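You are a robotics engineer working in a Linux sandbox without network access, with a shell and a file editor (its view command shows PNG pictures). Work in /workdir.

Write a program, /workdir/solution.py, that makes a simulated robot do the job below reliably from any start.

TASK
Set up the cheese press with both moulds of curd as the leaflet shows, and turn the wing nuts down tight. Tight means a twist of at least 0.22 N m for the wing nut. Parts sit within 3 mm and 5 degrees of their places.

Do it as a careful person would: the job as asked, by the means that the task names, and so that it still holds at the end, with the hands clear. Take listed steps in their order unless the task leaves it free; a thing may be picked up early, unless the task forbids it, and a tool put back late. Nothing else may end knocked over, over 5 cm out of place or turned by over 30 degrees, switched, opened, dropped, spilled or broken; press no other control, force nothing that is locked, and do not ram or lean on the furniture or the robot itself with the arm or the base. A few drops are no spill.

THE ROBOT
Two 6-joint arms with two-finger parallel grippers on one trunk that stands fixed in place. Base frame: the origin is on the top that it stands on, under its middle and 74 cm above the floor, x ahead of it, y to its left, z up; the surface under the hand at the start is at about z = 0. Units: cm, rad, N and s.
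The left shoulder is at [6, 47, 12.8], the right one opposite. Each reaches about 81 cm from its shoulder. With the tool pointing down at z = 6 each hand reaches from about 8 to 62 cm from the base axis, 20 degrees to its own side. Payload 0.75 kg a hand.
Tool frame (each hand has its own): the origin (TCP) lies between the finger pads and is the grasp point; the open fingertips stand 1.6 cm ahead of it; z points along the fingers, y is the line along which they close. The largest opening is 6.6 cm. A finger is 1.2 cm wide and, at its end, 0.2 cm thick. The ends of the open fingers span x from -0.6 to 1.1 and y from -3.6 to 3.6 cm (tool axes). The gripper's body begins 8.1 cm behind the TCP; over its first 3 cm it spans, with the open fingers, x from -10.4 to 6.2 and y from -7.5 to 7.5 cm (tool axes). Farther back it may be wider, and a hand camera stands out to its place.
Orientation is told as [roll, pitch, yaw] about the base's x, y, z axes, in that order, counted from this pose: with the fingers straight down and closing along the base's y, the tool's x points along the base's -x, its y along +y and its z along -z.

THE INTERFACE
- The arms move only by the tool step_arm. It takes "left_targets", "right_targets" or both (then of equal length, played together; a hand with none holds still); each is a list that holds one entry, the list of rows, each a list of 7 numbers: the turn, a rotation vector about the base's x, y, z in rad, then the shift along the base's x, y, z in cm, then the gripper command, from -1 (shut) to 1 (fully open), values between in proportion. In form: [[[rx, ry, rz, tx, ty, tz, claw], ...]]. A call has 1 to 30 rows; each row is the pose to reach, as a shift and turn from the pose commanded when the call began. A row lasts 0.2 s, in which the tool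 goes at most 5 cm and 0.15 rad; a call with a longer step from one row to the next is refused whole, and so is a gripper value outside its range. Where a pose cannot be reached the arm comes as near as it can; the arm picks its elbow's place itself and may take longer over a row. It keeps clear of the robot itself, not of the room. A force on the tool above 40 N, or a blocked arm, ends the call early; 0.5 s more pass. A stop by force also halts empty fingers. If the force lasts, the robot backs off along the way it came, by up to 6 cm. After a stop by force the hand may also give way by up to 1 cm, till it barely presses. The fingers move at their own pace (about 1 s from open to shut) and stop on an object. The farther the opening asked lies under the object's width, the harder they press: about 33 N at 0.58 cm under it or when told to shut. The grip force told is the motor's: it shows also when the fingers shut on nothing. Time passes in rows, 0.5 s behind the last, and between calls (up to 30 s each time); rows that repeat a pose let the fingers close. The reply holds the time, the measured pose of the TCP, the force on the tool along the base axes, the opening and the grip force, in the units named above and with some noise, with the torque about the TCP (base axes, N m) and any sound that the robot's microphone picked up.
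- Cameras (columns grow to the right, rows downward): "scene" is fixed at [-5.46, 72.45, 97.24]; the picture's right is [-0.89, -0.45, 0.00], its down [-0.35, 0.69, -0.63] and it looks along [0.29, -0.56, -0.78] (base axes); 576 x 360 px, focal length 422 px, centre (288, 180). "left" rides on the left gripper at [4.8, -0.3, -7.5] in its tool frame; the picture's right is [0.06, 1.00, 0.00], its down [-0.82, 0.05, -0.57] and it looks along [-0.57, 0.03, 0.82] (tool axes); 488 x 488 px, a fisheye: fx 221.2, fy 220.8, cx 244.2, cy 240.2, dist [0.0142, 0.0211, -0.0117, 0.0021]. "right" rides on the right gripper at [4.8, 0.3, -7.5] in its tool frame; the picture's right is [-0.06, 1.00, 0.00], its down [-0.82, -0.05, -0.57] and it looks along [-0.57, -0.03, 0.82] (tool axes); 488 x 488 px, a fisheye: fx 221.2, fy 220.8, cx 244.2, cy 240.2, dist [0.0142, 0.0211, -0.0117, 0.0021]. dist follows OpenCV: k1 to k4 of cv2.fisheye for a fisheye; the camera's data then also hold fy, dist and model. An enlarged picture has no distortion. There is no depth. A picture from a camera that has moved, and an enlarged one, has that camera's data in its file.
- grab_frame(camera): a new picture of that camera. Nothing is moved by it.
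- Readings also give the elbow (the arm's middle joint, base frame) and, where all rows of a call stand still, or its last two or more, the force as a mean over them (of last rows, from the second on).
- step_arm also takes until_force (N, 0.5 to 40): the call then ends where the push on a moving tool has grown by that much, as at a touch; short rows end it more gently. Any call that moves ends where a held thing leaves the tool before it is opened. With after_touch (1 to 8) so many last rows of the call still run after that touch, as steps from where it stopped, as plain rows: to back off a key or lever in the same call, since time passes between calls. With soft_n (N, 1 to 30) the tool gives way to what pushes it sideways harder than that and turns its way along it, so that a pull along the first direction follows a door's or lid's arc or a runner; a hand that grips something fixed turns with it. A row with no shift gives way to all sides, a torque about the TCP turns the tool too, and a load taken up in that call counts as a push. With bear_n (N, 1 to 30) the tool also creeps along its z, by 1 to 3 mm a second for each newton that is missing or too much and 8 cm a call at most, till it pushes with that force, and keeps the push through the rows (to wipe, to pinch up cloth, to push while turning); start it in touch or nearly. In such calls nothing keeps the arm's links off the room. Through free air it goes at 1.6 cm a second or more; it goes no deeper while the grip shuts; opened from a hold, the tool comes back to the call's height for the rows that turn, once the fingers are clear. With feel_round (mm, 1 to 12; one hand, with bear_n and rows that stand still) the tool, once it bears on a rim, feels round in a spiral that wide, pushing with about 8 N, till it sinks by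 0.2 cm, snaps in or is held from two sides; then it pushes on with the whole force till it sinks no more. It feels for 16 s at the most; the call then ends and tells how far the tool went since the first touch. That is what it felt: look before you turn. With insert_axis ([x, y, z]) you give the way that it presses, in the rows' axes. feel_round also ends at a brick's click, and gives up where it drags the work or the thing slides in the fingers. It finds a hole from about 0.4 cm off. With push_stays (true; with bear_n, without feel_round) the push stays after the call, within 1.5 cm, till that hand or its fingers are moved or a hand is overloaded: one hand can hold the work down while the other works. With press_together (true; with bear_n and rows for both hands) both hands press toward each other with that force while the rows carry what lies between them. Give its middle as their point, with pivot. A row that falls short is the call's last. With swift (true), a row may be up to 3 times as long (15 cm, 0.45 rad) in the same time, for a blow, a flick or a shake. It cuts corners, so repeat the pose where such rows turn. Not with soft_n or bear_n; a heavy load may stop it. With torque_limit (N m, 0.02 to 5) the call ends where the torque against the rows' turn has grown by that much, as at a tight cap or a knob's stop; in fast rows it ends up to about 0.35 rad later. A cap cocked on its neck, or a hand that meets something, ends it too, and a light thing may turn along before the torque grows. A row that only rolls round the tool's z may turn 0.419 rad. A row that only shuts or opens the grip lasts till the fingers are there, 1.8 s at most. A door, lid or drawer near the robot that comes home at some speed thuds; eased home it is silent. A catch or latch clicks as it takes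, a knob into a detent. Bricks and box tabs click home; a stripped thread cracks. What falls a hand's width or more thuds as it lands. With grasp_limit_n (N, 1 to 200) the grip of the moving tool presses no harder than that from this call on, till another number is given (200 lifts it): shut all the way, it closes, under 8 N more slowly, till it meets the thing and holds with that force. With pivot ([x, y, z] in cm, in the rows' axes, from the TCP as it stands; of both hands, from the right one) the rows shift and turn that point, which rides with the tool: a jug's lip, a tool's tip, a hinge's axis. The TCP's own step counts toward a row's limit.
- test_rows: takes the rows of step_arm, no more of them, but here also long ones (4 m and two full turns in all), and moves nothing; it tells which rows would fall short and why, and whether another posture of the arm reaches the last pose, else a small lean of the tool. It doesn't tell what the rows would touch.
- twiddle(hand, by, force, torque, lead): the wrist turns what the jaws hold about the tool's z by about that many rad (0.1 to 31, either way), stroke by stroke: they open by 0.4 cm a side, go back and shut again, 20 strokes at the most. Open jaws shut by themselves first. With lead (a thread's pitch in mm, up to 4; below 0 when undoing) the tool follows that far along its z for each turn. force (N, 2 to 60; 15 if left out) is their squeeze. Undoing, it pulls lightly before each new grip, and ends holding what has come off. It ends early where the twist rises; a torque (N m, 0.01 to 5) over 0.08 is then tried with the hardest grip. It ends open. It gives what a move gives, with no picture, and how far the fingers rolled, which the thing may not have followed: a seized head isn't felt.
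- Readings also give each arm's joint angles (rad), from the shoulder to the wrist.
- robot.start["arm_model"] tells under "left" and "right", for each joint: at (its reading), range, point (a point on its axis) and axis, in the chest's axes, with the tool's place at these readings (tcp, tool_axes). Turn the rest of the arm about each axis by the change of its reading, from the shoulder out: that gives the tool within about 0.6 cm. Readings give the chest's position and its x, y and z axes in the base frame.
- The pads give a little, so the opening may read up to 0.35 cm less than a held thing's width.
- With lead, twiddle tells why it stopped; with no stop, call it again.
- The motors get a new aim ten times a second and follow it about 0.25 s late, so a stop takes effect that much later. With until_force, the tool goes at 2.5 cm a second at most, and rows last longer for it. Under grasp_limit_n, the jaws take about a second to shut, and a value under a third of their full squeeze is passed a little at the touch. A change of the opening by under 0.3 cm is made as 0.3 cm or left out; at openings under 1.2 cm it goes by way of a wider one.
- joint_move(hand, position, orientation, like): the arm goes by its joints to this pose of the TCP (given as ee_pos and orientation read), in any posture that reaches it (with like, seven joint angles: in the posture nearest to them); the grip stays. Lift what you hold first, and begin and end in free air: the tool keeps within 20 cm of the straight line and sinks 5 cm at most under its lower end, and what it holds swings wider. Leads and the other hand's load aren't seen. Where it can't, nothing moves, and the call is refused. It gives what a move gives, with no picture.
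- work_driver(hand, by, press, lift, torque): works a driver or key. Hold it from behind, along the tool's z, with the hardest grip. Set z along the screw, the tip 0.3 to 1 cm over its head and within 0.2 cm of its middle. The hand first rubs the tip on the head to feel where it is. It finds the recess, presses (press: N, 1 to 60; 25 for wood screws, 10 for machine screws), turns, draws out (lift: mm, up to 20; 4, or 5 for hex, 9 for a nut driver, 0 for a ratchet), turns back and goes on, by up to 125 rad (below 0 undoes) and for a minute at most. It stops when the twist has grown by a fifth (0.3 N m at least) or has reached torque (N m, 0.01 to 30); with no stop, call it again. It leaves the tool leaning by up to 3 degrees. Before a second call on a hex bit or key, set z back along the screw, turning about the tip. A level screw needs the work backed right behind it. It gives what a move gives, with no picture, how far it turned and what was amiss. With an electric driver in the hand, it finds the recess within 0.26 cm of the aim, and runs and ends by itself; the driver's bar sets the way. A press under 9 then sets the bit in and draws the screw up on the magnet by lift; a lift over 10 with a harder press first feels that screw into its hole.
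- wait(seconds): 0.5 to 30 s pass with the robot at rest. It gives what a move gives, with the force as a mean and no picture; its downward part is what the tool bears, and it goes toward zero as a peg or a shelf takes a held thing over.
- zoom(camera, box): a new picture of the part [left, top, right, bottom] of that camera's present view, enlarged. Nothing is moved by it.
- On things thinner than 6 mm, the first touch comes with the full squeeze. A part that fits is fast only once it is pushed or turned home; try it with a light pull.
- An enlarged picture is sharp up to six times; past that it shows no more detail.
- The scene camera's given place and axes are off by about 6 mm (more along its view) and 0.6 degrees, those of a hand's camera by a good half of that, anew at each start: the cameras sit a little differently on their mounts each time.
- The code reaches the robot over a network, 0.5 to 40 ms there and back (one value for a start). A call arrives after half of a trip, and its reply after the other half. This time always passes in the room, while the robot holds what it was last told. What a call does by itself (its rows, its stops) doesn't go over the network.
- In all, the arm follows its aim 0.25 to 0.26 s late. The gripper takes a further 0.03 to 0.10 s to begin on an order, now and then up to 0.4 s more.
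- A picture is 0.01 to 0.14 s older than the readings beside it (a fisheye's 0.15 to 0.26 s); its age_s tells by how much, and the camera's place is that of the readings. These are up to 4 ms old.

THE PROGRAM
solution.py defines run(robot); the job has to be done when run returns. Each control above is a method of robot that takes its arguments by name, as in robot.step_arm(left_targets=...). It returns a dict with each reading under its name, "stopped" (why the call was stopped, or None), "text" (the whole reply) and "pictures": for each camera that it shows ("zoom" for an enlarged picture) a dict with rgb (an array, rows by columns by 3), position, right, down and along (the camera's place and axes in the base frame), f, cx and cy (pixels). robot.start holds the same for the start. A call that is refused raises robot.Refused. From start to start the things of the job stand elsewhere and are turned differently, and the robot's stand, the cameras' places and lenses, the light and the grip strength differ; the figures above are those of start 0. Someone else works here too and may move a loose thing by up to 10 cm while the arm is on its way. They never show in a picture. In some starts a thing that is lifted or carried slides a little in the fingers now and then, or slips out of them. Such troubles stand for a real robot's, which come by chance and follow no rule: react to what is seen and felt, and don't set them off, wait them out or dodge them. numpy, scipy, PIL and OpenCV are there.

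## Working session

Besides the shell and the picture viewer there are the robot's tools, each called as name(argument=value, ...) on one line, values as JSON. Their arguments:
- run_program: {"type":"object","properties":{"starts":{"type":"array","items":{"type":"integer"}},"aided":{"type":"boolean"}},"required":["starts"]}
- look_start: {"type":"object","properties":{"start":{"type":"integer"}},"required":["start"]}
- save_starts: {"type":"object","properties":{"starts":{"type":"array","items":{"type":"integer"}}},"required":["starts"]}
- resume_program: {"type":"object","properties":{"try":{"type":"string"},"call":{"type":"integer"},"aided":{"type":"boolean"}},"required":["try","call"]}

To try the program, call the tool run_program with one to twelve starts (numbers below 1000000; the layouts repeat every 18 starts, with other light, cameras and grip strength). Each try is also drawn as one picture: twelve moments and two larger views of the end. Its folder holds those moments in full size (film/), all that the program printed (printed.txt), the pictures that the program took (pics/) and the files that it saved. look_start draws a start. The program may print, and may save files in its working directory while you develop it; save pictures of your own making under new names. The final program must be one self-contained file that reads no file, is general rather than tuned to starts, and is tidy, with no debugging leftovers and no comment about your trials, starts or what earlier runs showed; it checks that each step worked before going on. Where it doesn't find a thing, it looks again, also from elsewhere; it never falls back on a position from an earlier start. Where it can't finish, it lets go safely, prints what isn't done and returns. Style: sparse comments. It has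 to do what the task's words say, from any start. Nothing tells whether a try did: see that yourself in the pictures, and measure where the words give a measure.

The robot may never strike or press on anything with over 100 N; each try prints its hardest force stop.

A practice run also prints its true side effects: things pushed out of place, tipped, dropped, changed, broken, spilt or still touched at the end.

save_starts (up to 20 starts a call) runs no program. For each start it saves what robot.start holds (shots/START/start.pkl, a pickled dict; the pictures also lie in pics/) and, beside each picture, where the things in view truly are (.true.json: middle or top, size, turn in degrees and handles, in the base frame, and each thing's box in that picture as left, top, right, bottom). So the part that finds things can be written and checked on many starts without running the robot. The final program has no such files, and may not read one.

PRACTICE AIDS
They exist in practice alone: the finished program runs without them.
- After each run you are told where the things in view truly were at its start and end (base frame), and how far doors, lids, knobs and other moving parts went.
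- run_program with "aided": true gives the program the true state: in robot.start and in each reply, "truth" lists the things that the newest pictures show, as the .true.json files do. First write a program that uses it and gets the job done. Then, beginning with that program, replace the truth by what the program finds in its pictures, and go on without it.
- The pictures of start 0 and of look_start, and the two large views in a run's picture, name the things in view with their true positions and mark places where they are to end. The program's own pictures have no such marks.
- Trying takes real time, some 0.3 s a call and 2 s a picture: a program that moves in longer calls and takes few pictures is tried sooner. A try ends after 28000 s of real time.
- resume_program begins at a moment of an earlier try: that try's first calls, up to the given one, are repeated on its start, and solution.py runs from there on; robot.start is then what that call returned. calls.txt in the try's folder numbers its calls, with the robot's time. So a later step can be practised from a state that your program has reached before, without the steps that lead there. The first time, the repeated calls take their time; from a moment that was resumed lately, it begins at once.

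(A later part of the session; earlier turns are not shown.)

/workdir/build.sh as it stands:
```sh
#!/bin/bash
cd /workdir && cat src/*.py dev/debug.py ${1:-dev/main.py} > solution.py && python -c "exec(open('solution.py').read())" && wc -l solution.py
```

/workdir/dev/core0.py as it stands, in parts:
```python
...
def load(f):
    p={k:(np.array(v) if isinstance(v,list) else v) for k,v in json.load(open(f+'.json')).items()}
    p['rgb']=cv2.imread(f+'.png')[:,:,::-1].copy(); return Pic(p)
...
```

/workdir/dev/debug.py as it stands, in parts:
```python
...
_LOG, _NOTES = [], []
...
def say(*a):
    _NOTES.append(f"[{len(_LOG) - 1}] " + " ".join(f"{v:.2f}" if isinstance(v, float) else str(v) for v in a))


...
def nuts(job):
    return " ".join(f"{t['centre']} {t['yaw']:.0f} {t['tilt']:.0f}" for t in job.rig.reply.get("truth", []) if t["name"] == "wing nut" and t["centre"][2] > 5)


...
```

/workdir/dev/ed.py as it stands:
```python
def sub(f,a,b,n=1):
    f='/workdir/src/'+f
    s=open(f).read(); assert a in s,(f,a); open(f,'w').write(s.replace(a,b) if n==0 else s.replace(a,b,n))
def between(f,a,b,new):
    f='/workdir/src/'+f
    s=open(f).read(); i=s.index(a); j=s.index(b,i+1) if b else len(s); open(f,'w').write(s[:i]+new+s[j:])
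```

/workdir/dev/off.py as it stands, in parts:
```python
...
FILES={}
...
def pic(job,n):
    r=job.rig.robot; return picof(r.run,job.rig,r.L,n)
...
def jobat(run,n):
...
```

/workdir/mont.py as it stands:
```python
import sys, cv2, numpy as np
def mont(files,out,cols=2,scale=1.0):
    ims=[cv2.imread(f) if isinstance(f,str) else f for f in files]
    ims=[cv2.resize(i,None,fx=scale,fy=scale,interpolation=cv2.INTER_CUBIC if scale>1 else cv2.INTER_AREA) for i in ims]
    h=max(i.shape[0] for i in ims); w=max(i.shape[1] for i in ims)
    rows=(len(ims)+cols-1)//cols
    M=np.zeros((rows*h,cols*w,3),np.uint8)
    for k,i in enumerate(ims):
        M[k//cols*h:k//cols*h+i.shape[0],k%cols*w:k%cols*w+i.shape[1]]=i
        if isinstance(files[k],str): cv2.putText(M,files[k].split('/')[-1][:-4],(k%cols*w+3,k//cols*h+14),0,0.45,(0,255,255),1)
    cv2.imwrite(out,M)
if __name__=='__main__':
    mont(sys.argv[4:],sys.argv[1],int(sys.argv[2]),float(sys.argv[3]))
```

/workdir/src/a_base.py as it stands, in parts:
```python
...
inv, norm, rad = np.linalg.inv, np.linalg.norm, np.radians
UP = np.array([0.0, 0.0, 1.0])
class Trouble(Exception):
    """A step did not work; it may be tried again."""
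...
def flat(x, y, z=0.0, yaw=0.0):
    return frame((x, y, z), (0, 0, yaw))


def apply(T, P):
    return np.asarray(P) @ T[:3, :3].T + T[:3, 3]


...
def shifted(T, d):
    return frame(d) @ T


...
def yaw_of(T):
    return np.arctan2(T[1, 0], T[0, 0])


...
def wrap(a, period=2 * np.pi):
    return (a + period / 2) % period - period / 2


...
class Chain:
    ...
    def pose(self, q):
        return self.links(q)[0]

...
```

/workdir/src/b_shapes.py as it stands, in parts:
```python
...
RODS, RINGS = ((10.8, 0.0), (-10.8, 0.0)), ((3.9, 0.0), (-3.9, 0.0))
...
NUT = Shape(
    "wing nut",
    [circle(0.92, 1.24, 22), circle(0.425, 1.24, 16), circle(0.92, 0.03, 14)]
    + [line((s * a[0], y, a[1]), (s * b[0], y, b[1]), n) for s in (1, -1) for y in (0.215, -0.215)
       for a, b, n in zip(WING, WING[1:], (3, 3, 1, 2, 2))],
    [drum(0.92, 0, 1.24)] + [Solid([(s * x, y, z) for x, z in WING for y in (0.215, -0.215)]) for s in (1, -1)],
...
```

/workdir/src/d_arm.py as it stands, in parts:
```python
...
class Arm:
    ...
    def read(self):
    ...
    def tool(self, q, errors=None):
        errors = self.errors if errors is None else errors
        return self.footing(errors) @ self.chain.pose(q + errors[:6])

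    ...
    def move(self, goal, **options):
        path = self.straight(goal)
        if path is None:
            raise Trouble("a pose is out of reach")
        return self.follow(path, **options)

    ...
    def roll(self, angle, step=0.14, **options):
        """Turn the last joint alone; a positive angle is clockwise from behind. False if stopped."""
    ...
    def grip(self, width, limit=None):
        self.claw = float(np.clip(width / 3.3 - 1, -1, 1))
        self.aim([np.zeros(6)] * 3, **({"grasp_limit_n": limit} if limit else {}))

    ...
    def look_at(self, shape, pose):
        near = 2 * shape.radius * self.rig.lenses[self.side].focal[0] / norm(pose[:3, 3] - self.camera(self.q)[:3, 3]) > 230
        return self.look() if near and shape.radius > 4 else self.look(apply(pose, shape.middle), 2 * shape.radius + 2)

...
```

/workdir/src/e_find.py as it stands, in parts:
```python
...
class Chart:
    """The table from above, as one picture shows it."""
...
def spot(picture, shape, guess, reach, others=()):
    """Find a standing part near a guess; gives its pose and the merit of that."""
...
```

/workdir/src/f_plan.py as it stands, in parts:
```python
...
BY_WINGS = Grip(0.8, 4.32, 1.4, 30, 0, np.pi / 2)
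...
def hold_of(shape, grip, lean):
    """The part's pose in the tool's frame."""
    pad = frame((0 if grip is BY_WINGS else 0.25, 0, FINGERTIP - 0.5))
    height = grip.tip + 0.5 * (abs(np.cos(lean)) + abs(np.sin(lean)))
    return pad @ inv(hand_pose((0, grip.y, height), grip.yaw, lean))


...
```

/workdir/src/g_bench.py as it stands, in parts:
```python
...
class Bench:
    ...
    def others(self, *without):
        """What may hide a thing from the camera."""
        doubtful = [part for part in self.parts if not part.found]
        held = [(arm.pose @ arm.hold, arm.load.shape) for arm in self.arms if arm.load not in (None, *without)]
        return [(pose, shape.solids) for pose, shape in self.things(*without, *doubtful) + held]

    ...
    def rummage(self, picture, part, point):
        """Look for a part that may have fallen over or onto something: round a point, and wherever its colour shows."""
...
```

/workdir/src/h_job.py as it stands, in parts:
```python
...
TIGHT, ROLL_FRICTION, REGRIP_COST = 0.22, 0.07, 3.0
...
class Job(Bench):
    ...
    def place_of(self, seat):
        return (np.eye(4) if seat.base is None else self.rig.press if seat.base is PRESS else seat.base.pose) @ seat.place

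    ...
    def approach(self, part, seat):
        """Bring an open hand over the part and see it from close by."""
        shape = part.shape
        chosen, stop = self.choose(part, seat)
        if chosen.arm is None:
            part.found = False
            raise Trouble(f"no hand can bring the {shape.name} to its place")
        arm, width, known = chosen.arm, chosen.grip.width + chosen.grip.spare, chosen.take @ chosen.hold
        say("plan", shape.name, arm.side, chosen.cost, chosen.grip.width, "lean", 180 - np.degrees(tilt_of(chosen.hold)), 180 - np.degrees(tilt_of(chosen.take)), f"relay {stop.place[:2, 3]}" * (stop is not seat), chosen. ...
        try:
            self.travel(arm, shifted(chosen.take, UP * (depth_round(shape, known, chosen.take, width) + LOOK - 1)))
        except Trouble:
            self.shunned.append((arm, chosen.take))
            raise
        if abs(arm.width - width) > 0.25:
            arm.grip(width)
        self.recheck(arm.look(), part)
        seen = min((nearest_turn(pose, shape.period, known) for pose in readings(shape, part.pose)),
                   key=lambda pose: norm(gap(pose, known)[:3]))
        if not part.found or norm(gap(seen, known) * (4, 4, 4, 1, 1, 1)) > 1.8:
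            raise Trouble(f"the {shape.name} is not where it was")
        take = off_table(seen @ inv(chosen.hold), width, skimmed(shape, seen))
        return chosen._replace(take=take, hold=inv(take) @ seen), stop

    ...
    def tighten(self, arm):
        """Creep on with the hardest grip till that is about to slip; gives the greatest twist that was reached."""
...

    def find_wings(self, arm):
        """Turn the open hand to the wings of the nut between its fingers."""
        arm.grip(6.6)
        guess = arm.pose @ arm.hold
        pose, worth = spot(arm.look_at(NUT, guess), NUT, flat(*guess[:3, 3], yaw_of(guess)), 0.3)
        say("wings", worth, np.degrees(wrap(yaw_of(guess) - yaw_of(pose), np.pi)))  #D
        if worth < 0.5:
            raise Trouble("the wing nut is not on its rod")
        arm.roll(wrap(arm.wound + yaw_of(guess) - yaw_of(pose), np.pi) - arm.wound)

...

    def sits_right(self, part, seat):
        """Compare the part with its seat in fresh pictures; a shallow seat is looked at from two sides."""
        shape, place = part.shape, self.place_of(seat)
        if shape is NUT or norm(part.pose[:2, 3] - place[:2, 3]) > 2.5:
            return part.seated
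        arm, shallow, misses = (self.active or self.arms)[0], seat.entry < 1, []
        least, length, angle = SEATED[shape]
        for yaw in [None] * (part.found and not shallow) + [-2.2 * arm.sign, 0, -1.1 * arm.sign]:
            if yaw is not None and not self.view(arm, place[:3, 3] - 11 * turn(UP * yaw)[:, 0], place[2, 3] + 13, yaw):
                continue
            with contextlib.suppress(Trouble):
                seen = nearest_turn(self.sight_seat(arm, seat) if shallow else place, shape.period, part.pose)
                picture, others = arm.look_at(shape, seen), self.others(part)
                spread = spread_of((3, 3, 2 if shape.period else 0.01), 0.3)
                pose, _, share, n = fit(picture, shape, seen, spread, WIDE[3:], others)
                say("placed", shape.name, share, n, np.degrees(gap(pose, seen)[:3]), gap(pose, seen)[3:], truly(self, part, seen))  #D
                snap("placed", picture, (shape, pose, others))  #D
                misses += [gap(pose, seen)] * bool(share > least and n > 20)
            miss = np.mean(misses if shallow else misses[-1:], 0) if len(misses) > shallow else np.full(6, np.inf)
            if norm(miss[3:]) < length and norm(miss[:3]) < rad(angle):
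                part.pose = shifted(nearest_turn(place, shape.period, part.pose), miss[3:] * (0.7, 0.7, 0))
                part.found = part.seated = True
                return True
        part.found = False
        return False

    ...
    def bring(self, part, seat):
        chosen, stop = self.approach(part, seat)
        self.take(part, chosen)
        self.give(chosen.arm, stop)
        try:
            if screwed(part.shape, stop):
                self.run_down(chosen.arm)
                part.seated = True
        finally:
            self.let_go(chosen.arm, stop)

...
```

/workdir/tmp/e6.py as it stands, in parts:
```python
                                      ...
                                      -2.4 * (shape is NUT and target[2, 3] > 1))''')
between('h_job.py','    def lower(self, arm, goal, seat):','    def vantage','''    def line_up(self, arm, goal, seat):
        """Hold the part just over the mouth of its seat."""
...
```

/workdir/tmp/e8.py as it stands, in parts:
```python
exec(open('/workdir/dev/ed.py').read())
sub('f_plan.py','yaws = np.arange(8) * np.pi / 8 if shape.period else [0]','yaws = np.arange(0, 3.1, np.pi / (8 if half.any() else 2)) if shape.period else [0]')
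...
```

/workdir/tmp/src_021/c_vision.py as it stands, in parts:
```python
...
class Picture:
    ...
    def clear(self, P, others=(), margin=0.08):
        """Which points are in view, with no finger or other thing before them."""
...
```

```bash
cd /workdir && cat > dev/t21.py <<'E'
exec(open('/workdir/dev/off.py').read())
import time
S=pickle.load(open('runs/021_start137/states.pkl','rb')); print(sorted(S))
job=jobat('021_start137',548)
for p in job.parts: print(p.shape.name,p.found,p.seated,None if p.pose is None else p.pose[:3,3])
for e in job.L[540:600]:
    if e[3]['pictures'] and e[1] in('grab_frame','zoom'): print(e[0],e[1],e[2], FILES['021_start137',e[0]])
E
python dev/t21.py; grep -v -E "^\[[0-9]+\] +(settle|down|sight|fingers|sink|creep|stroke)" runs/021_start137/notes.txt | tail -30
```

```text
[63, 76, 116, 158, 203, 234, 270, 276, 354, 394, 412, 461, 493, 523, 545, 548]
whey pan True True [30.38  9.86  2.  ]
bar True True [30.46  9.78  9.13]
follower True True [30.32  5.89  5.36]
follower True True [30.32 13.89  5.36]
mould True True [30.38  5.91  2.23]
mould True True [30.33 13.83  2.26]
spring True True [30.45 20.59 11.11]
spring True True [30.53 -0.85 11.03]
collar True True [30.62 20.46 14.28]
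collar True True [30.48 -0.95 14.45]
wing nut True False [ 18.98 -16.38   0.08]
wing nut False False [  9.02 -20.89   0.  ]
548 grab_frame {'camera': 'right'} /workdir/runs/021_start137/pics/599_right.png
551 grab_frame {'camera': 'right'} /workdir/runs/021_start137/pics/602_right.png
552 zoom {'camera': 'right', 'box': [191.59045938965915, 76.42662701633816, 273.59045938965915, 158.42662701633816]} /workdir/runs/021_start137/pics/603_zoom.png
554 grab_frame {'camera': 'right'} /workdir/runs/021_start137/pics/606_right.png
556 grab_frame {'camera': 'right'} /workdir/runs/021_start137/pics/608_right.png
558 grab_frame {'camera': 'right'} /workdir/runs/021_start137/pics/610_right.png
560 grab_frame {'camera': 'right'} /workdir/runs/021_start137/pics/612_right.png
562 grab_frame {'camera': 'right'} /workdir/runs/021_start137/pics/614_right.png
567 grab_frame {'camera': 'left'} /workdir/runs/021_start137/pics/619_left.png
571 grab_frame {'camera': 'right'} /workdir/runs/021_start137/pics/623_right.png
573 grab_frame {'camera': 'right'} /workdir/runs/021_start137/pics/625_right.png
575 grab_frame {'camera': 'right'} /workdir/runs/021_start137/pics/627_right.png
576 zoom {'camera': 'right', 'box': [382.4834118043609, 50.294519629409706, 464.4834118043609, 132.2945196294097]} /workdir/runs/021_start137/pics/628_zoom.png
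578 grab_frame {'camera': 'right'} /workdir/runs/021_start137/pics/631_right.png
582 grab_frame {'camera': 'left'} /workdir/runs/021_start137/pics/635_left.png
584 grab_frame {'camera': 'left'} /workdir/runs/021_start137/pics/637_left.png
585 zoom {'camera': 'left', 'box': [329.8687787050911, 96.75415287266082, 411.8687787050911, 178.75415287266082]} /workdir/runs/021_start137/pics/638_zoom.png
587 grab_frame {'camera': 'left'} /workdir/runs/021_start137/pics/640_left.png
589 grab_frame {'camera': 'left'} /workdir/runs/021_start137/pics/642_left.png
591 grab_frame {'camera': 'left'} /workdir/runs/021_start137/pics/644_left.png
592 zoom {'camera': 'left', 'box': [258.0495473080535, 104.3351628360289, 340.0495473080535, 186.3351628360289]} /workdir/runs/021_start137/pics/645_zoom.png
594 grab_frame {'camera': 'left'} /workdir/runs/021_start137/pics/647_left.png
596 grab_frame {'camera': 'left'} /workdir/runs/021_start137/pics/649_left.png
598 grab_frame {'camera': 'left'} /workdir/runs/021_start137/pics/651_left.png
[466] confirm collar [12.88 -8.09  0.21] 90.00 0.83 0.82
[469] take [ 0.05  0.09 -0.23]
[473] hold collar 2.48 0.82 62 [-0.47  0.68 -0.02] [-0.26  0.   -0.07]
[476] hold collar 2.38 0.83 52 [-0.69  2.71 -0.01] [-0.04  0.01  0.09]
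[477] seat press 0.72 105 [-0.    0.04 -0.07]
[478]  close 0.73 22 [-0.02 -0.09  0.05]
[483] entry 1.82 [-0.88 -0.31  0.1 ] [-0.12 -0.04  2.05] [-0.8  1.7  5.7]
[493] placed collar 0.40 52 [-2.75  2.2 ] [-0.23 -0.13 -0.02] true [30.0, 20.5, 16.2] y-170 t35
[493] plan collar right 2.36 2.55 lean 10.00  [ 28.71 -18.68   2.03]
[499] confirm collar [ 28.96 -18.63   0.07] -0.00 0.87 0.84
[504] take [-0.11 -0.06 -0.24]
[507] hold collar 2.38 0.80 51 [-0.89  1.51  0.03] [-0.02 -0.03 -0.1 ]
[510] hold collar 2.38 0.77 51 [-0.14 -0.05 -0.01] [-0.01 -0.    0.02]
[511] seat press 0.80 119 [0.02 0.01 0.  ]
[512]  close 0.86 42 [-0.01 -0.02  0.03]
[515] entry 1.82 [-0.48  0.08 -0.19] [-0.   -0.08  1.36] [-1.7 -1.   0.6]
[523] placed collar 0.93 55 [-0.71  0.84] [-0.04  0.01  0.15] true [30.1, -0.8, 14.8] y-99 t0
[523] plan wing nut right 5.14 4.32 lean 0.00 relay [15.  0.] [ 23.22 -25.19   2.59]
[528] confirm wing nut [ 23.41 -25.13   0.14] 119.51 0.72 0.74
[533] take [-0.08 -0.02 -0.07]
[536] hold wing nut 4.28 0.66 78 [ 0.43 -0.43  0.57] [-0.12 -0.04 -0.05]
[537] trouble the right hand was stopped on its way
[541] entry 0 [-0.15 -0.42  0.18] [-0.    0.01 -0.07] [-0.3 -0.3  0.9]
[545] plan wing nut right 5.12 4.32 lean 0.00 relay [15.  0.] [  9.02 -20.89   2.46]
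[548] trouble the wing nut is not where it was
[552] confirm wing nut [ 16.61 -25.31  -0.04] 130.68 0.45 0.32
[576] confirm wing nut [ 17.02 -26.58  -0.01] -30.72 0.44 0.32
[585] confirm wing nut [16.75 44.21 -0.04] 89.92 0.41 0.30
[592] confirm wing nut [14.74 40.04  0.01] 45.39 0.42 0.27
[648] TROUBLE not found: wing nut
```

```bash
cd /workdir && python mont.py tmp/m.png 2 1 runs/021_start132/pics/899_zoom.png runs/021_start133/pics/681_zoom.png; grep -E "wings|stroke" runs/021_start132/notes.txt | tail -30
```

```text
[707] stroke 0.74 [ 29.98 -10.75  18.08] 4.31 0.10 [-0.7 -0.8  0.3] [30.0, -10.8, 17.1] 34 0
[711] stroke 1.73 [ 29.86 -10.6   18.04] 4.31 0.06 [-0.5  0.6  0.7] [30.0, -10.8, 17.0] -145 0
[715] stroke 2.73 [ 29.89 -10.65  18.02] 4.31 0.10 [ 0.4  0.1 -0.7] [30.0, -10.8, 17.0] 36 0
[719] stroke 3.73 [ 29.91 -10.68  18.02] 4.31 0.10 [-1.1 -0.4 -0.7] [30.0, -10.8, 16.9] -144 0
[723] stroke 4.72 [ 29.89 -10.64  18.05] 4.31 0.09 [-1.1 -2.2 -0.9] [30.0, -10.8, 16.8] 38 0
[727] stroke 5.71 [ 29.95 -10.72  18.01] 4.31 0.07 [-1.4 -0.4 -0.1] [30.0, -10.8, 16.8] -142 0
[731] stroke 6.71 [ 29.91 -10.64  17.99] 4.31 0.07 [ 1.5  0.8 -0.3] [30.0, -10.8, 16.7] 39 0
[736] stroke 7.70 [ 29.9  -10.66  18.04] 4.30 0.11 [-1.7 -1.4  0.2] [30.0, -10.8, 16.7] -140 0
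[741] stroke 8.70 [ 29.89 -10.66  18.03] 4.30 0.10 [-1.2 -2.2  0.5] [30.0, -10.8, 16.6] 41 0
[746] stroke 9.69 [ 29.9  -10.65  18.03] 4.30 0.09 [-0.5 -0.9  0.6] [30.0, -10.8, 16.5] -138 0
[750] stroke 10.14 [ 29.88 -10.67  18.05] 4.30 -0.23 [0.6 0.8 3.6] [30.0, -10.8, 16.5] 141 0
[826] stroke 0.05 [29.59 11.05 18.47] 4.22 0.05 [-1.3  1.8  0.5] [30.0, 10.8, 17.2] 56 0 [30.0, -10.8, 16.5] 136 0
[840] wings 0.30 89.84
```

View /workdir/tmp/m.png

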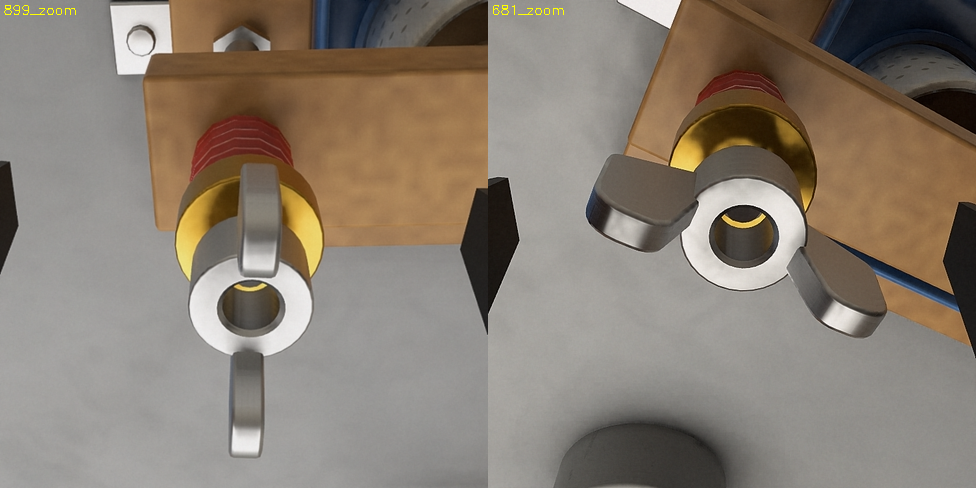

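```bash
cd /workdir && cat > dev/t21.py <<'E'
exec(open('/workdir/dev/off.py').read())
import time
os.chdir('/workdir/tmp/r')
job=jobat('021_start137',548)
part=job.parts[-1]
for wide,zoom,point in ((551,552,(15,-24)),(575,576,(22,-34)),(548,552,(9,-21)),(554,552,(15,-24))):
    p=job.pic(wide); part.found=False
    arm=p.arm
    arm.look=lambda *a,z=zoom: job.pic(z)
    job.grey[arm]=Chart(p,0,job.others()).grey
    _NOTES.clear(); t=time.time()
    print(wide,p.pose[:3,3])
    job.rummage(p,part,np.array(point,float))
    print('\n'.join(_NOTES),part.found,time.time()-t)
    if part.found: print(part.pose, apply(part.pose,NUT.middle))
E
python dev/t21.py; sed -n '/^\[82[0-9]\]/,$p' runs/021_start132/notes.txt | head -40
```

```text
551 [ 14.37 -23.61  33.81]
[0] confirm? size_up wing nut [ 15.88 -25.89   0.92] 90.06 0.73
[0] sized wing nut [ 15.93 -25.9    0.92] -59.58 90.20 0.73 0.78  True 8.59080719947815
[[  0.51  -0.01  -0.86  16.99]
 [ -0.86   0.02  -0.51 -25.28]
 [  0.02   1.    -0.     0.92]
 [  0.     0.     0.     1.  ]] [ 15.93 -25.9    0.92]
575 [ 21.2  -55.6   34.06]
[0] confirm? size_up wing nut [ 17.51 -26.31   1.  ] 85.94 0.56
[0] sized wing nut [ 17.55 -26.17   0.94] -84.31 88.77 0.56 0.61  True 7.7596001625061035
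[[  0.1    0.04  -0.99  18.77]
 [ -0.97  -0.21  -0.1  -26.04]
 [ -0.22   0.98   0.02   0.92]
 [  0.     0.     0.     1.  ]] [ 17.55 -26.17   0.94]
548 [  8.83 -25.31  13.56]
[0] confirm? size_up wing nut [  3.14 -16.21   1.59] 168.04 -0.50
[0] confirm? size_up wing nut [  0.86 -13.15   0.9 ] 100.66 -0.50
[0] confirm? size_up wing nut [ 16.94 -17.02   0.97] 87.80 -0.50
[0] confirm? size_up wing nut [ 15.55 -16.38   2.17] 91.79 -0.50
[0] confirm? size_up wing nut [ 15.44 -15.76   1.52] 168.04 -0.50
[0] confirm? size_up wing nut [ 14.26 -19.41   1.82] 60.03 -0.50
[0] confirm? size_up wing nut [  3.68 -18.49   1.51] 119.73 -0.50
[0] confirm? size_up wing nut [  1.43 -16.9    1.11] 80.36 -0.50 False 6.375953435897827
554 [  9.59 -31.78  34.09]
[0] confirm? size_up wing nut [ 25.95 -16.21   1.52] 168.04 -0.50
[0] confirm? size_up wing nut [ 25.54 -16.23   1.57] 168.04 -0.50
[0] confirm? size_up wing nut [ 25.92 -15.12   1.57] 168.04 -0.50
[0] confirm? size_up wing nut [ 15.54 -42.8    1.4 ] 174.51 0.50
[0] sized wing nut [ 15.35 -42.8    1.4 ] 126.93 165.99 0.50 -0.50 
[0] confirm? size_up wing nut [ 25.95 -15.86   1.52] 168.04 -0.50
[0] confirm? size_up wing nut [ 16.76 -25.54   0.99] 86.56 0.48
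[0] sized wing nut [ 16.48 -25.65   1.55] -146.32 94.98 0.48 0.43 
[0] confirm? size_up wing nut [ 16.02 -25.91   0.89] 104.15 0.71
[0] sized wing nut [ 15.94 -25.9    0.92] -59.87 91.23 0.71 0.76  True 8.828912258148193
[[  0.5   -0.05  -0.86  17.  ]
 [ -0.86   0.05  -0.5  -25.28]
 [  0.07   1.    -0.02   0.94]
 [  0.     0.     0.     1.  ]] [ 15.94 -25.9    0.92]
[822] pull 0.01 [  3.4  -4.8 -14.9] 4.22 [30.0, 10.8, 17.3] 58 0 [30.0, -10.8, 16.5] 136 0
[826] stroke 0.05 [29.59 11.05 18.47] 4.22 0.05 [-1.3  1.8  0.5] [30.0, 10.8, 17.2] 56 0 [30.0, -10.8, 16.5] 136 0
[828]   creep -2.424 0.025 4.21 -0.07 [30.0, 10.8, 17.2] 57 0 [30.0, -10.8, 16.5] 136 0
[829]   creep -2.389 0.020 4.21 -0.08 [30.0, 10.8, 17.2] 59 0 [30.0, -10.8, 16.5] 136 0
[830]   creep -2.365 0.026 4.21 -0.08 [30.0, 10.8, 17.2] 60 0 [30.0, -10.8, 16.5] 136 0
[831]   creep -2.328 0.020 4.21 -0.02 [30.0, 10.8, 17.2] 62 0 [30.0, -10.8, 16.5] 136 0
[832]   creep -2.309 0.030 4.20 -0.31 [30.0, 10.8, 17.3] 63 0 [30.0, -10.8, 16.5] 136 0
[833]   creep -2.276 0.027 4.18 -0.35 [30.0, 10.8, 17.2] 63 0 [30.0, -10.8, 16.5] 136 0
[834]   creep -2.250 0.031 4.15 -0.28 [30.0, 10.8, 17.2] 63 0 [30.0, -10.8, 16.5] 136 0
[835]   creep -2.208 0.019 4.10 -0.18 [30.0, 10.8, 17.2] 63 0 [30.0, -10.8, 16.5] 136 0
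[840] wings 0.30 89.84
[840] trouble the wing nut is not on its rod
[847] entry 0 [ 0.    0.04 -0.3 ] [-0.08 -0.06 -0.25] [-0.6  1.3  1.2]
[848]   down 0.06 [-0.08 -0.09 -0.44] [-0.9  0.8 10.4] 
[851] plan wing nut left 2.08 4.32 lean 0.00  [29.93 20.92  2.46]
[854] trouble the wing nut is not where it was
[859] confirm wing nut [29.42 14.62  0.01] -130.30 0.42 0.32
[896] confirm wing nut [ 16.94 -44.63  -0.02] 94.26 0.43 0.24
[899] confirm wing nut [ 17.55 -44.88  -0.07] 70.95 0.40 0.17
[906] confirm wing nut [ 30.62 -15.09  -0.03] -11.22 0.40 0.31
[909] confirm wing nut [ 17.13 -49.77  -0.04] 94.57 0.46 0.20
[938] confirm wing nut [44.74 65.94 -0.16] -158.67 0.49 0.45
[960] TROUBLE not found: wing nut
```

```bash
cd /workdir && grep -n wings runs/021_start13[23]/notes.txt; cat > dev/t22.py <<'E'
exec(open('/workdir/dev/off.py').read())
import time
os.chdir('/workdir/tmp/r')
for run in ('021_start132','021_start133'):
    S=pickle.load(open(f'/workdir/runs/{run}/states.pkl','rb'))
    ns=[int(l.split(']')[0][1:]) for l in open(f'/workdir/runs/{run}/notes.txt') if ' wings ' in l]
    for n in ns:
        job=jobat(run,max(k for k in S if k<n)); p=job.pic(n)
        guess=p.tool@hold_of(NUT,BY_WINGS,0)
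        print(run,n,guess[:3,3],[apply(job.rig.press,(*r,0)) for r in RODS])
        for dz in (-0.8,-0.4,0,0.4,0.8):
            for reach in (0.3,0.6):
                t=time.time();pose,w=spot(p,NUT,flat(*guess[:3,3]+UP*dz,yaw_of(guess)),reach)
                print(dz,reach,pose[:3,3],np.degrees(wrap(yaw_of(guess)-yaw_of(pose),np.pi)).round(),round(w,2),round(time.time()-t,2))
E
python dev/t22.py
```

```text
runs/021_start132/notes.txt:402:[840] wings 0.30 89.84
runs/021_start133/notes.txt:308:[627] wings 0.41 16.67
021_start132 840 [30.87 11.18 16.03] [array([29.7, 11. ,  0. ]), array([ 29.96, -10.6 ,   0.  ])]
-0.8 0.3 [30.95 11.08 15.17] -25.0 0.27 0.14
-0.8 0.6 [30.25 10.78 15.13] 80.0 0.37 0.26
-0.4 0.3 [31.   11.13 15.36] 44.0 0.26 0.08
-0.4 0.6 [30.37 10.79 15.63] 81.0 0.37 0.26
0 0.3 [30.86 11.   16.1 ] 89.0 0.34 0.08
0 0.6 [31.31 11.03 16.12] -49.0 0.26 0.26
0.4 0.3 [31.01 11.03 16.46] 89.0 0.38 0.08
0.4 0.6 [30.98 11.02 16.4 ] 89.0 0.41 0.27
0.8 0.3 [31.16 11.05 16.87] 89.0 0.4 0.08
0.8 0.6 [30.08 11.05 16.57] 89.0 0.62 0.26
021_start133 627 [24.98  5.76 16.07] [array([ 25.11, -15.84,   0.  ]), array([25.2 ,  5.76,  0.  ])]
-0.8 0.3 [25.19  5.69 15.94] 21.0 0.71 0.12
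-0.8 0.6 [25.19  5.69 15.94] 21.0 0.71 0.25
-0.4 0.3 [25.27  5.74 16.07] 22.0 0.77 0.1
-0.4 0.6 [25.29  5.76 16.11] 22.0 0.82 0.27
0 0.3 [25.31  5.76 16.16] 22.0 0.83 0.09
0 0.6 [25.31  5.76 16.16] 22.0 0.83 0.26
0.4 0.3 [25.34  5.87 16.42] 18.0 0.46 0.08
0.4 0.6 [25.32  5.77 16.18] 23.0 0.82 0.27
0.8 0.3 [25.29  5.86 16.85] 36.0 0.23 0.08
0.8 0.6 [25.34  5.78 16.21] 23.0 0.83 0.27
```

```bash
cd /workdir && cat > tmp/e1.py <<'E'
exec(open('/workdir/dev/ed.py').read())
between('h_job.py','    def find_wings(','    def sits_right(','''    def find_wings(self, arm, place):
        """Set the open hand anew round the wings of the nut on a rod."""
        arm.grip(6.6)
        picture, hold = arm.look_at(NUT, place), hold_of(NUT, BY_WINGS, 0)
        pose, worth = max((spot(picture, NUT, shifted(place, UP * z), 0.6) for z in (0.1, 0.5, 0.9)), key=lambda found: found[1])
        say("wings", worth, pose[:3, 3], np.degrees(wrap(yaw_of(arm.pose @ hold) - yaw_of(pose), np.pi)))  #D
        if worth < 0.5:
            raise Trouble("the wing nut is not on its rod")
        arm.move(flat(*pose[:3, 3], yaw_of(arm.pose @ hold)) @ inv(hold), speed=0.6)
        arm.roll(wrap(arm.wound + yaw_of(arm.pose @ hold) - yaw_of(pose), np.pi) - arm.wound)

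    def run_down(self, arm, place):
        """Turn the nut on, half a turn at a time, till it is tight."""
        turned = 0.0
        for _ in range(26):
            arm.grip(6.6)
            if arm.wound > 0.4:
                arm.roll(-np.pi)
            start = arm.wound
            arm.grip(0, 20)
            if abs(arm.width - BY_WINGS.width) > 0.15:
                self.find_wings(arm, place)
                continue
            free = arm.roll(2 - start, 0.14 if turned < 6.5 * np.pi else 0.055, torque_limit=0.12)
            turned += arm.wound - start
            say("stroke", turned / np.pi, arm.pose[:3, 3], arm.width, arm.torque[2], arm.force, nuts(self))  #D
            if not free and self.tighten(arm) > TIGHT:
                return
        raise Trouble("the wing nut did not get tight")

''')
sub('h_job.py','''                self.run_down(chosen.arm)
                part.seated = True
''','''                part.found = False
                self.run_down(chosen.arm, self.place_of(stop))
                part.found = part.seated = True
''')
E
python tmp/e1.py && ./build.sh && python -c "import solution"
```

```text
1890 solution.py
```

run_program(starts=[138,139,140,141,142,143], aided=true)

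```text
start 138: the program ran to its end; ended at 1295 s after 805 calls; force stops 0; side effects: none; picture: runs/022_start138/film.png
truly, at the start (base frame, cm): whey pan middle [18.3, 20.4, 1.2], turned -122.0 degrees; press bar middle [40.9, -29.3, 1.0], turned -94.0 degrees; cheese mould middle [35.4, 21.3, 2.6], turned -68.0 degrees; follower middle [36.7, 39.9, 2.0], turned -98.0 degrees; press spring middle [11.8, -14.0, 1.5], turned -70.0 degrees; spring collar middle [11.5, -20.3, 0.5], turned -72.0 degrees; cheese mould middle [36.2, 31.6, 2.6], turned -99.0 degrees; follower middle [20.7, 39.6, 2.0], turned -60.0 degrees; press spring middle [23.4, -22.9, 1.5], turned -63.0 degrees; spring collar middle [22.7, -27.6, 0.5], turned -81.0 degrees; wing nut middle [10.1, -32.8, 1.3], turned -100.0 degrees; wing nut middle [24.7, -37.2, 1.3], turned -56.0 degrees; leaflet middle [56.7, 19.7, 13.3], turned -91.0 degrees; water jug middle [68.0, -50.0, 10.5], turned -75.0 degrees
truly, at the end (base frame, cm): whey pan middle [30.0, 0.1, 3.0], turned -90.0 degrees; press bar middle [30.0, -0.1, 10.2], turned -90.0 degrees; cheese mould middle [29.9, -3.8, 4.8], turned -123.0 degrees; follower middle [29.9, -3.7, 7.2], turned -143.0 degrees; press spring middle [30.0, 10.9, 12.7], turned -70.0 degrees; spring collar middle [30.0, -10.8, 14.8], turned -99.0 degrees; cheese mould middle [30.0, 4.0, 4.8], turned 17.0 degrees; follower middle [30.0, 4.0, 7.2], turned 30.0 degrees; press spring middle [30.0, -10.8, 12.7], turned -120.0 degrees; spring collar middle [30.0, 10.8, 14.8], turned -96.0 degrees; wing nut middle [30.0, 10.8, 16.5], turned 18.0 degrees; wing nut middle [30.0, -10.8, 16.5], turned 100.0 degrees

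start 139: the program ran to its end; ended at 1217 s after 709 calls; force stops 0; side effects: none; picture: runs/022_start139/film.png
truly, at the start (base frame, cm): whey pan middle [7.4, 17.6, 1.2], turned -77.0 degrees; press bar middle [36.7, -33.1, 1.0], turned -93.0 degrees; cheese mould middle [27.9, 14.5, 2.6], turned -103.0 degrees; follower middle [26.9, 36.1, 2.0], turned -111.0 degrees; press spring middle [8.4, -21.2, 1.5], turned -62.0 degrees; spring collar middle [16.4, -31.1, 0.5], turned -91.0 degrees; cheese mould middle [30.6, 23.2, 2.6], turned -99.0 degrees; follower middle [13.1, 32.1, 2.0], turned -68.0 degrees; press spring middle [25.4, -25.4, 1.5], turned -116.0 degrees; spring collar middle [26.7, -31.5, 0.5], turned -110.0 degrees; wing nut middle [2.2, -34.6, 1.3], turned -47.0 degrees; wing nut middle [30.7, -42.2, 1.3], turned -82.0 degrees; leaflet middle [47.3, 22.6, 13.3], turned -90.0 degrees; water jug middle [58.0, -55.0, 10.5], turned -75.0 degrees
truly, at the end (base frame, cm): whey pan middle [20.0, -4.9, 3.0], turned 90.0 degrees; press bar middle [20.0, -5.1, 10.2], turned -90.0 degrees; cheese mould middle [19.9, -8.8, 4.8], turned -138.0 degrees; follower middle [20.0, -8.7, 7.2], turned -142.0 degrees; press spring middle [19.9, 5.7, 12.7], turned -65.0 degrees; spring collar middle [20.0, -15.8, 14.8], turned -74.0 degrees; cheese mould middle [20.0, -1.0, 4.8], turned 36.0 degrees; follower middle [19.9, -0.9, 7.2], turned 52.0 degrees; press spring middle [20.1, -15.8, 12.7], turned -118.0 degrees; spring collar middle [20.0, 5.8, 14.8], turned -69.0 degrees; wing nut middle [20.0, 5.8, 16.5], turned -22.0 degrees; wing nut middle [20.0, -15.8, 16.5], turned 123.0 degrees; water jug middle [58.0, -55.0,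 10.5], turned -75.0 degrees; leaflet middle [47.3, 22.6, 13.3], turned -90.0 degrees

start 140: the program ran to its end; ended at 1202 s after 691 calls; force stops 0; side effects: none; picture: runs/022_start140/film.png
truly, at the start (base frame, cm): whey pan middle [7.1, 21.9, 1.2], turned -89.0 degrees; press bar middle [35.8, -25.9, 1.0], turned -115.0 degrees; cheese mould middle [31.7, 23.8, 2.6], turned -81.0 degrees; follower middle [31.7, 47.5, 2.0], turned -87.0 degrees; press spring middle [9.4, -2.5, 1.5], turned -121.0 degrees; spring collar middle [20.8, -27.2, 0.5], turned -120.0 degrees; cheese mould middle [22.0, 29.5, 2.6], turned -62.0 degrees; follower middle [21.8, 38.3, 2.0], turned -111.0 degrees; press spring middle [14.0, -10.5, 1.5], turned -59.0 degrees; spring collar middle [14.1, -20.3, 0.5], turned -81.0 degrees; wing nut middle [9.2, -30.1, 1.3], turned -111.0 degrees; wing nut middle [18.4, -33.6, 1.3], turned -73.0 degrees; leaflet middle [47.7, 39.3, 13.3], turned -88.0 degrees; water jug middle [63.0, -45.0, 10.5], turned -75.0 degrees
truly, at the end (base frame, cm): whey pan middle [24.9, 5.1, 3.0], turned -90.0 degrees; press bar middle [25.0, 4.9, 10.2], turned -90.0 degrees; cheese mould middle [24.9, 1.2, 4.8], turned -37.0 degrees; follower middle [24.8, 1.3, 7.2], turned -114.0 degrees; press spring middle [25.0, 15.8, 12.7], turned -49.0 degrees; spring collar middle [25.0, 15.7, 14.8], turned -86.0 degrees; cheese mould middle [24.9, 8.9, 4.8], turned 24.0 degrees; follower middle [24.9, 8.8, 7.2], turned -125.0 degrees; press spring middle [25.0, -5.8, 12.7], turned -69.0 degrees; spring collar middle [25.0, -5.8, 14.8], turned -54.0 degrees; wing nut middle [25.0, 15.8, 16.5], turned 178.0 degrees; wing nut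 middle [25.0, -5.8, 16.5], turned -12.0 degrees; leaflet middle [47.7, 39.3, 13.3], turned -88.0 degrees

start 141: the program ran to its end; ended at 1173 s after 706 calls; force stops 0; side effects: none; picture: runs/022_start141/film.png
truly, at the start (base frame, cm): whey pan middle [24.9, 38.4, 1.2], turned -87.0 degrees; press bar middle [46.5, -9.2, 1.0], turned -114.0 degrees; cheese mould middle [36.8, 28.5, 2.6], turned -118.0 degrees; follower middle [39.0, 52.6, 2.0], turned -95.0 degrees; press spring middle [18.7, -0.7, 1.5], turned -107.0 degrees; spring collar middle [12.1, -8.2, 0.5], turned -81.0 degrees; cheese mould middle [38.0, 40.7, 2.6], turned -100.0 degrees; follower middle [27.1, 54.7, 2.0], turned -99.0 degrees; press spring middle [32.5, -12.5, 1.5], turned -58.0 degrees; spring collar middle [18.9, -7.8, 0.5], turned -58.0 degrees; wing nut middle [20.2, -30.8, 1.3], turned -67.0 degrees; wing nut middle [25.0, -30.6, 1.3], turned -97.0 degrees; leaflet middle [56.1, 28.1, 13.3], turned -98.0 degrees
truly, at the end (base frame, cm): whey pan middle [30.0, 10.0, 3.0], turned -90.0 degrees; press bar middle [30.0, 10.1, 10.2], turned -90.0 degrees; cheese mould middle [30.0, 13.9, 4.8], turned 17.0 degrees; follower middle [30.0, 13.9, 7.2], turned -64.0 degrees; press spring middle [30.0, 20.8, 12.7], turned -38.0 degrees; spring collar middle [29.9, 20.8, 14.8], turned -111.0 degrees; cheese mould middle [30.0, 6.2, 4.8], turned -134.0 degrees; follower middle [30.0, 6.3, 7.2], turned -169.0 degrees; press spring middle [30.1, -0.7, 12.7], turned -42.0 degrees; spring collar middle [30.0, -0.8, 14.8], turned -74.0 degrees; wing nut middle [30.0, 20.8, 16.5], turned 31.0 degrees; wing nut middle [30.0, -0.8, 16.5], turned 12.0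 degrees

start 142: the program ran to its end; ended at 1198 s after 726 calls; force stops 0; side effects: none; picture: runs/022_start142/film.png
truly, at the start (base frame, cm): whey pan middle [12.6, 18.3, 1.2], turned -77.0 degrees; press bar middle [33.6, -33.1, 1.0], turned -102.0 degrees; cheese mould middle [36.0, 9.0, 2.6], turned -51.0 degrees; follower middle [33.5, 35.9, 2.0], turned -51.0 degrees; press spring middle [20.9, -24.5, 1.5], turned -58.0 degrees; spring collar middle [13.3, -26.9, 0.5], turned -95.0 degrees; cheese mould middle [39.8, 27.1, 2.6], turned -79.0 degrees; follower middle [25.0, 39.4, 2.0], turned -106.0 degrees; press spring middle [21.9, -28.7, 1.5], turned -88.0 degrees; spring collar middle [15.5, -21.4, 0.5], turned -117.0 degrees; wing nut middle [20.9, -40.2, 1.3], turned -78.0 degrees; wing nut middle [13.4, -34.0, 1.3], turned -84.0 degrees; leaflet middle [57.8, 26.5, 13.3], turned -90.0 degrees; water jug middle [63.0, -55.0, 10.5], turned -75.0 degrees
truly, at the end (base frame, cm): whey pan middle [24.9, -4.9, 3.0], turned -90.0 degrees; press bar middle [25.0, -5.1, 10.2], turned -90.0 degrees; cheese mould middle [24.9, -1.0, 4.8], turned -7.0 degrees; follower middle [24.9, -8.8, 7.2], turned -67.0 degrees; press spring middle [25.0, 5.7, 12.7], turned -45.0 degrees; spring collar middle [25.0, -15.8, 14.8], turned -133.0 degrees; cheese mould middle [24.9, -8.9, 4.8], turned -140.0 degrees; follower middle [24.9, -0.9, 7.2], turned -17.0 degrees; press spring middle [25.0, -15.8, 12.7], turned -85.0 degrees; spring collar middle [25.0, 5.7, 14.8], turned -116.0 degrees; wing nut middle [25.0, -15.8, 16.5], turned 142.0 degrees; wing nut middle [25.0, 5.8, 16.5], turned -41.0 degrees

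start 143: the program ran to its end; ended at 1254 s after 761 calls; force stops 0; side effects: none; picture: runs/022_start143/film.png
truly, at the start (base frame, cm): whey pan middle [8.4, 22.5, 1.2], turned -89.0 degrees; press bar middle [33.1, -25.0, 1.0], turned -77.0 degrees; cheese mould middle [27.3, 26.1, 2.6], turned -82.0 degrees; follower middle [32.3, 47.3, 2.0], turned -109.0 degrees; press spring middle [21.2, -14.6, 1.5], turned -80.0 degrees; spring collar middle [7.5, -13.0, 0.5], turned -108.0 degrees; cheese mould middle [29.5, 34.0, 2.6], turned -88.0 degrees; follower middle [21.5, 46.8, 2.0], turned -77.0 degrees; press spring middle [35.8, -7.9, 1.5], turned -53.0 degrees; spring collar middle [23.6, -21.5, 0.5], turned -53.0 degrees; wing nut middle [6.5, -26.7, 1.3], turned -55.0 degrees; wing nut middle [17.3, -32.3, 1.3], turned -102.0 degrees; leaflet middle [52.0, 41.6, 13.3], turned -102.0 degrees; water jug middle [63.0, -45.0, 10.5], turned -75.0 degrees
truly, at the end (base frame, cm): whey pan middle [24.9, 5.1, 3.0], turned -90.0 degrees; press bar middle [25.0, 4.9, 10.2], turned -90.0 degrees; cheese mould middle [24.9, 9.0, 4.8], turned 70.0 degrees; follower middle [24.8, 1.4, 7.2], turned -178.0 degrees; press spring middle [25.0, 15.7, 12.7], turned 61.0 degrees; spring collar middle [25.0, 15.8, 14.8], turned -74.0 degrees; cheese mould middle [24.9, 1.3, 4.8], turned -47.0 degrees; follower middle [24.9, 9.0, 7.2], turned -122.0 degrees; press spring middle [25.0, -5.8, 12.7], turned 11.0 degrees; spring collar middle [25.0, -5.8, 14.8], turned 66.0 degrees; wing nut middle [25.0, 15.8, 16.5], turned -13.0 degrees; wing nut middle [25.0, -5.8, 16.5], turned -58.0 degrees; leaflet middle [52.0, 41.6, 13.3], turned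 -102.0 degrees
```

```bash
cd /workdir; cp -r src tmp/src_022; for s in 138 139 140 141 142 143; do echo == $s; cat runs/022_start$s/printed.txt | head -5; grep -E "trouble|TROUBLE|blocked|wings|relay|sized" runs/022_start$s/notes.txt; grep -E "creep" runs/022_start$s/notes.txt | awk '{printf "%s ", $6} END {print ""}'; done
```

```text
== 138
[98] blocked 0.32
[119] blocked 0.34
[474] plan collar right 5.76 2.55 lean 0.00 0.00 relay [15. -3.] [ 23.2  -27.29   2.  ]
[597] wings 0.78 [ 30.45 -10.74  15.99] -60.31
[667] wings 0.82 [ 30.46 -10.75  15.47] -84.57
[682] plan wing nut right 6.64 1.84 lean 10.00 10.00 relay [15.  0.] [ 10.84 -32.41   1.86]
0.03 0.07 0.04 0.08 0.07 0.05 0.07 0.05 0.08 0.11 0.09 0.07 0.06 0.09 0.08 0.10 0.07 0.09 0.03 0.06 0.05 0.06 0.03 0.09 0.04 0.02 0.02 0.00 0.03 0.06 0.04 0.04 0.04 0.03 0.04 0.04 0.23 0.29 0.30 0.35 0.35 0.42 0.33 0.32 0.37 0.31 0.24 
== 139
[577] plan wing nut right 7.97 1.84 lean 10.00 10.00 relay [33. -3.] [  2.02 -33.91   2.08]
[695] wings 0.74 [19.88  5.98 15.47] -19.33
0.07 0.12 0.15 0.16 0.24 0.28 0.35 0.37 0.20 0.32 0.35 0.43 
== 140
[392] plan collar right 6.44 2.55 lean 0.00 0.00 relay [12. -9.] [ 20.43 -27.41   1.94]
[407] trouble the right hand was stopped on its way
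[548] plan wing nut right 8.10 1.84 lean 10.00 10.00 relay [ 9. -9.] [  8.62 -29.94   1.96]
[565] trouble the right hand was stopped on its way
[570] plan wing nut right 7.41 4.32 lean 0.00 0.00 relay [ 9. -9.] [  9.11 -25.82   2.5 ]
0.20 0.22 0.31 0.36 0.42 0.25 0.30 0.36 0.40 
== 141
[258] plan bar right 5.40 3.60 lean 10.00 10.00 relay [12. 12.] [46.92 -9.44  2.07]
[581] plan wing nut right 5.16 4.32 lean 0.00 0.00 relay [15.  3.] [ 20.45 -30.84   2.49]
0.24 0.28 0.35 0.39 0.26 0.27 0.35 0.33 0.41 
== 142
[98] blocked 0.50
[340] trouble the spring is not where it was
[579] wings 0.87 [ 25.27 -15.97  15.48] -20.57
[592] plan wing nut right 9.53 1.84 lean 10.00 10.00 relay [12.  6.] [ 13.59 -33.63   1.96]
[674] wings 0.77 [25.4   5.64 15.98] 5.42
0.19 0.20 0.22 0.18 0.21 0.24 0.34 0.34 0.39 0.28 0.37 0.38 
== 143
[166] trouble the left hand was stopped on its way
[174] trouble the mould is not where it was
[379] plan spring right 6.99 2.15 lean 10.00 10.00 relay [12. -6.] [ 21.07 -14.45   3.06]
[634] plan wing nut right 7.29 4.32 lean 0.00 0.00 relay [ 9. -9.] [  6.2  -26.6    2.61]
0.25 0.29 0.35 0.37 0.44 0.29 0.34 0.41 
```

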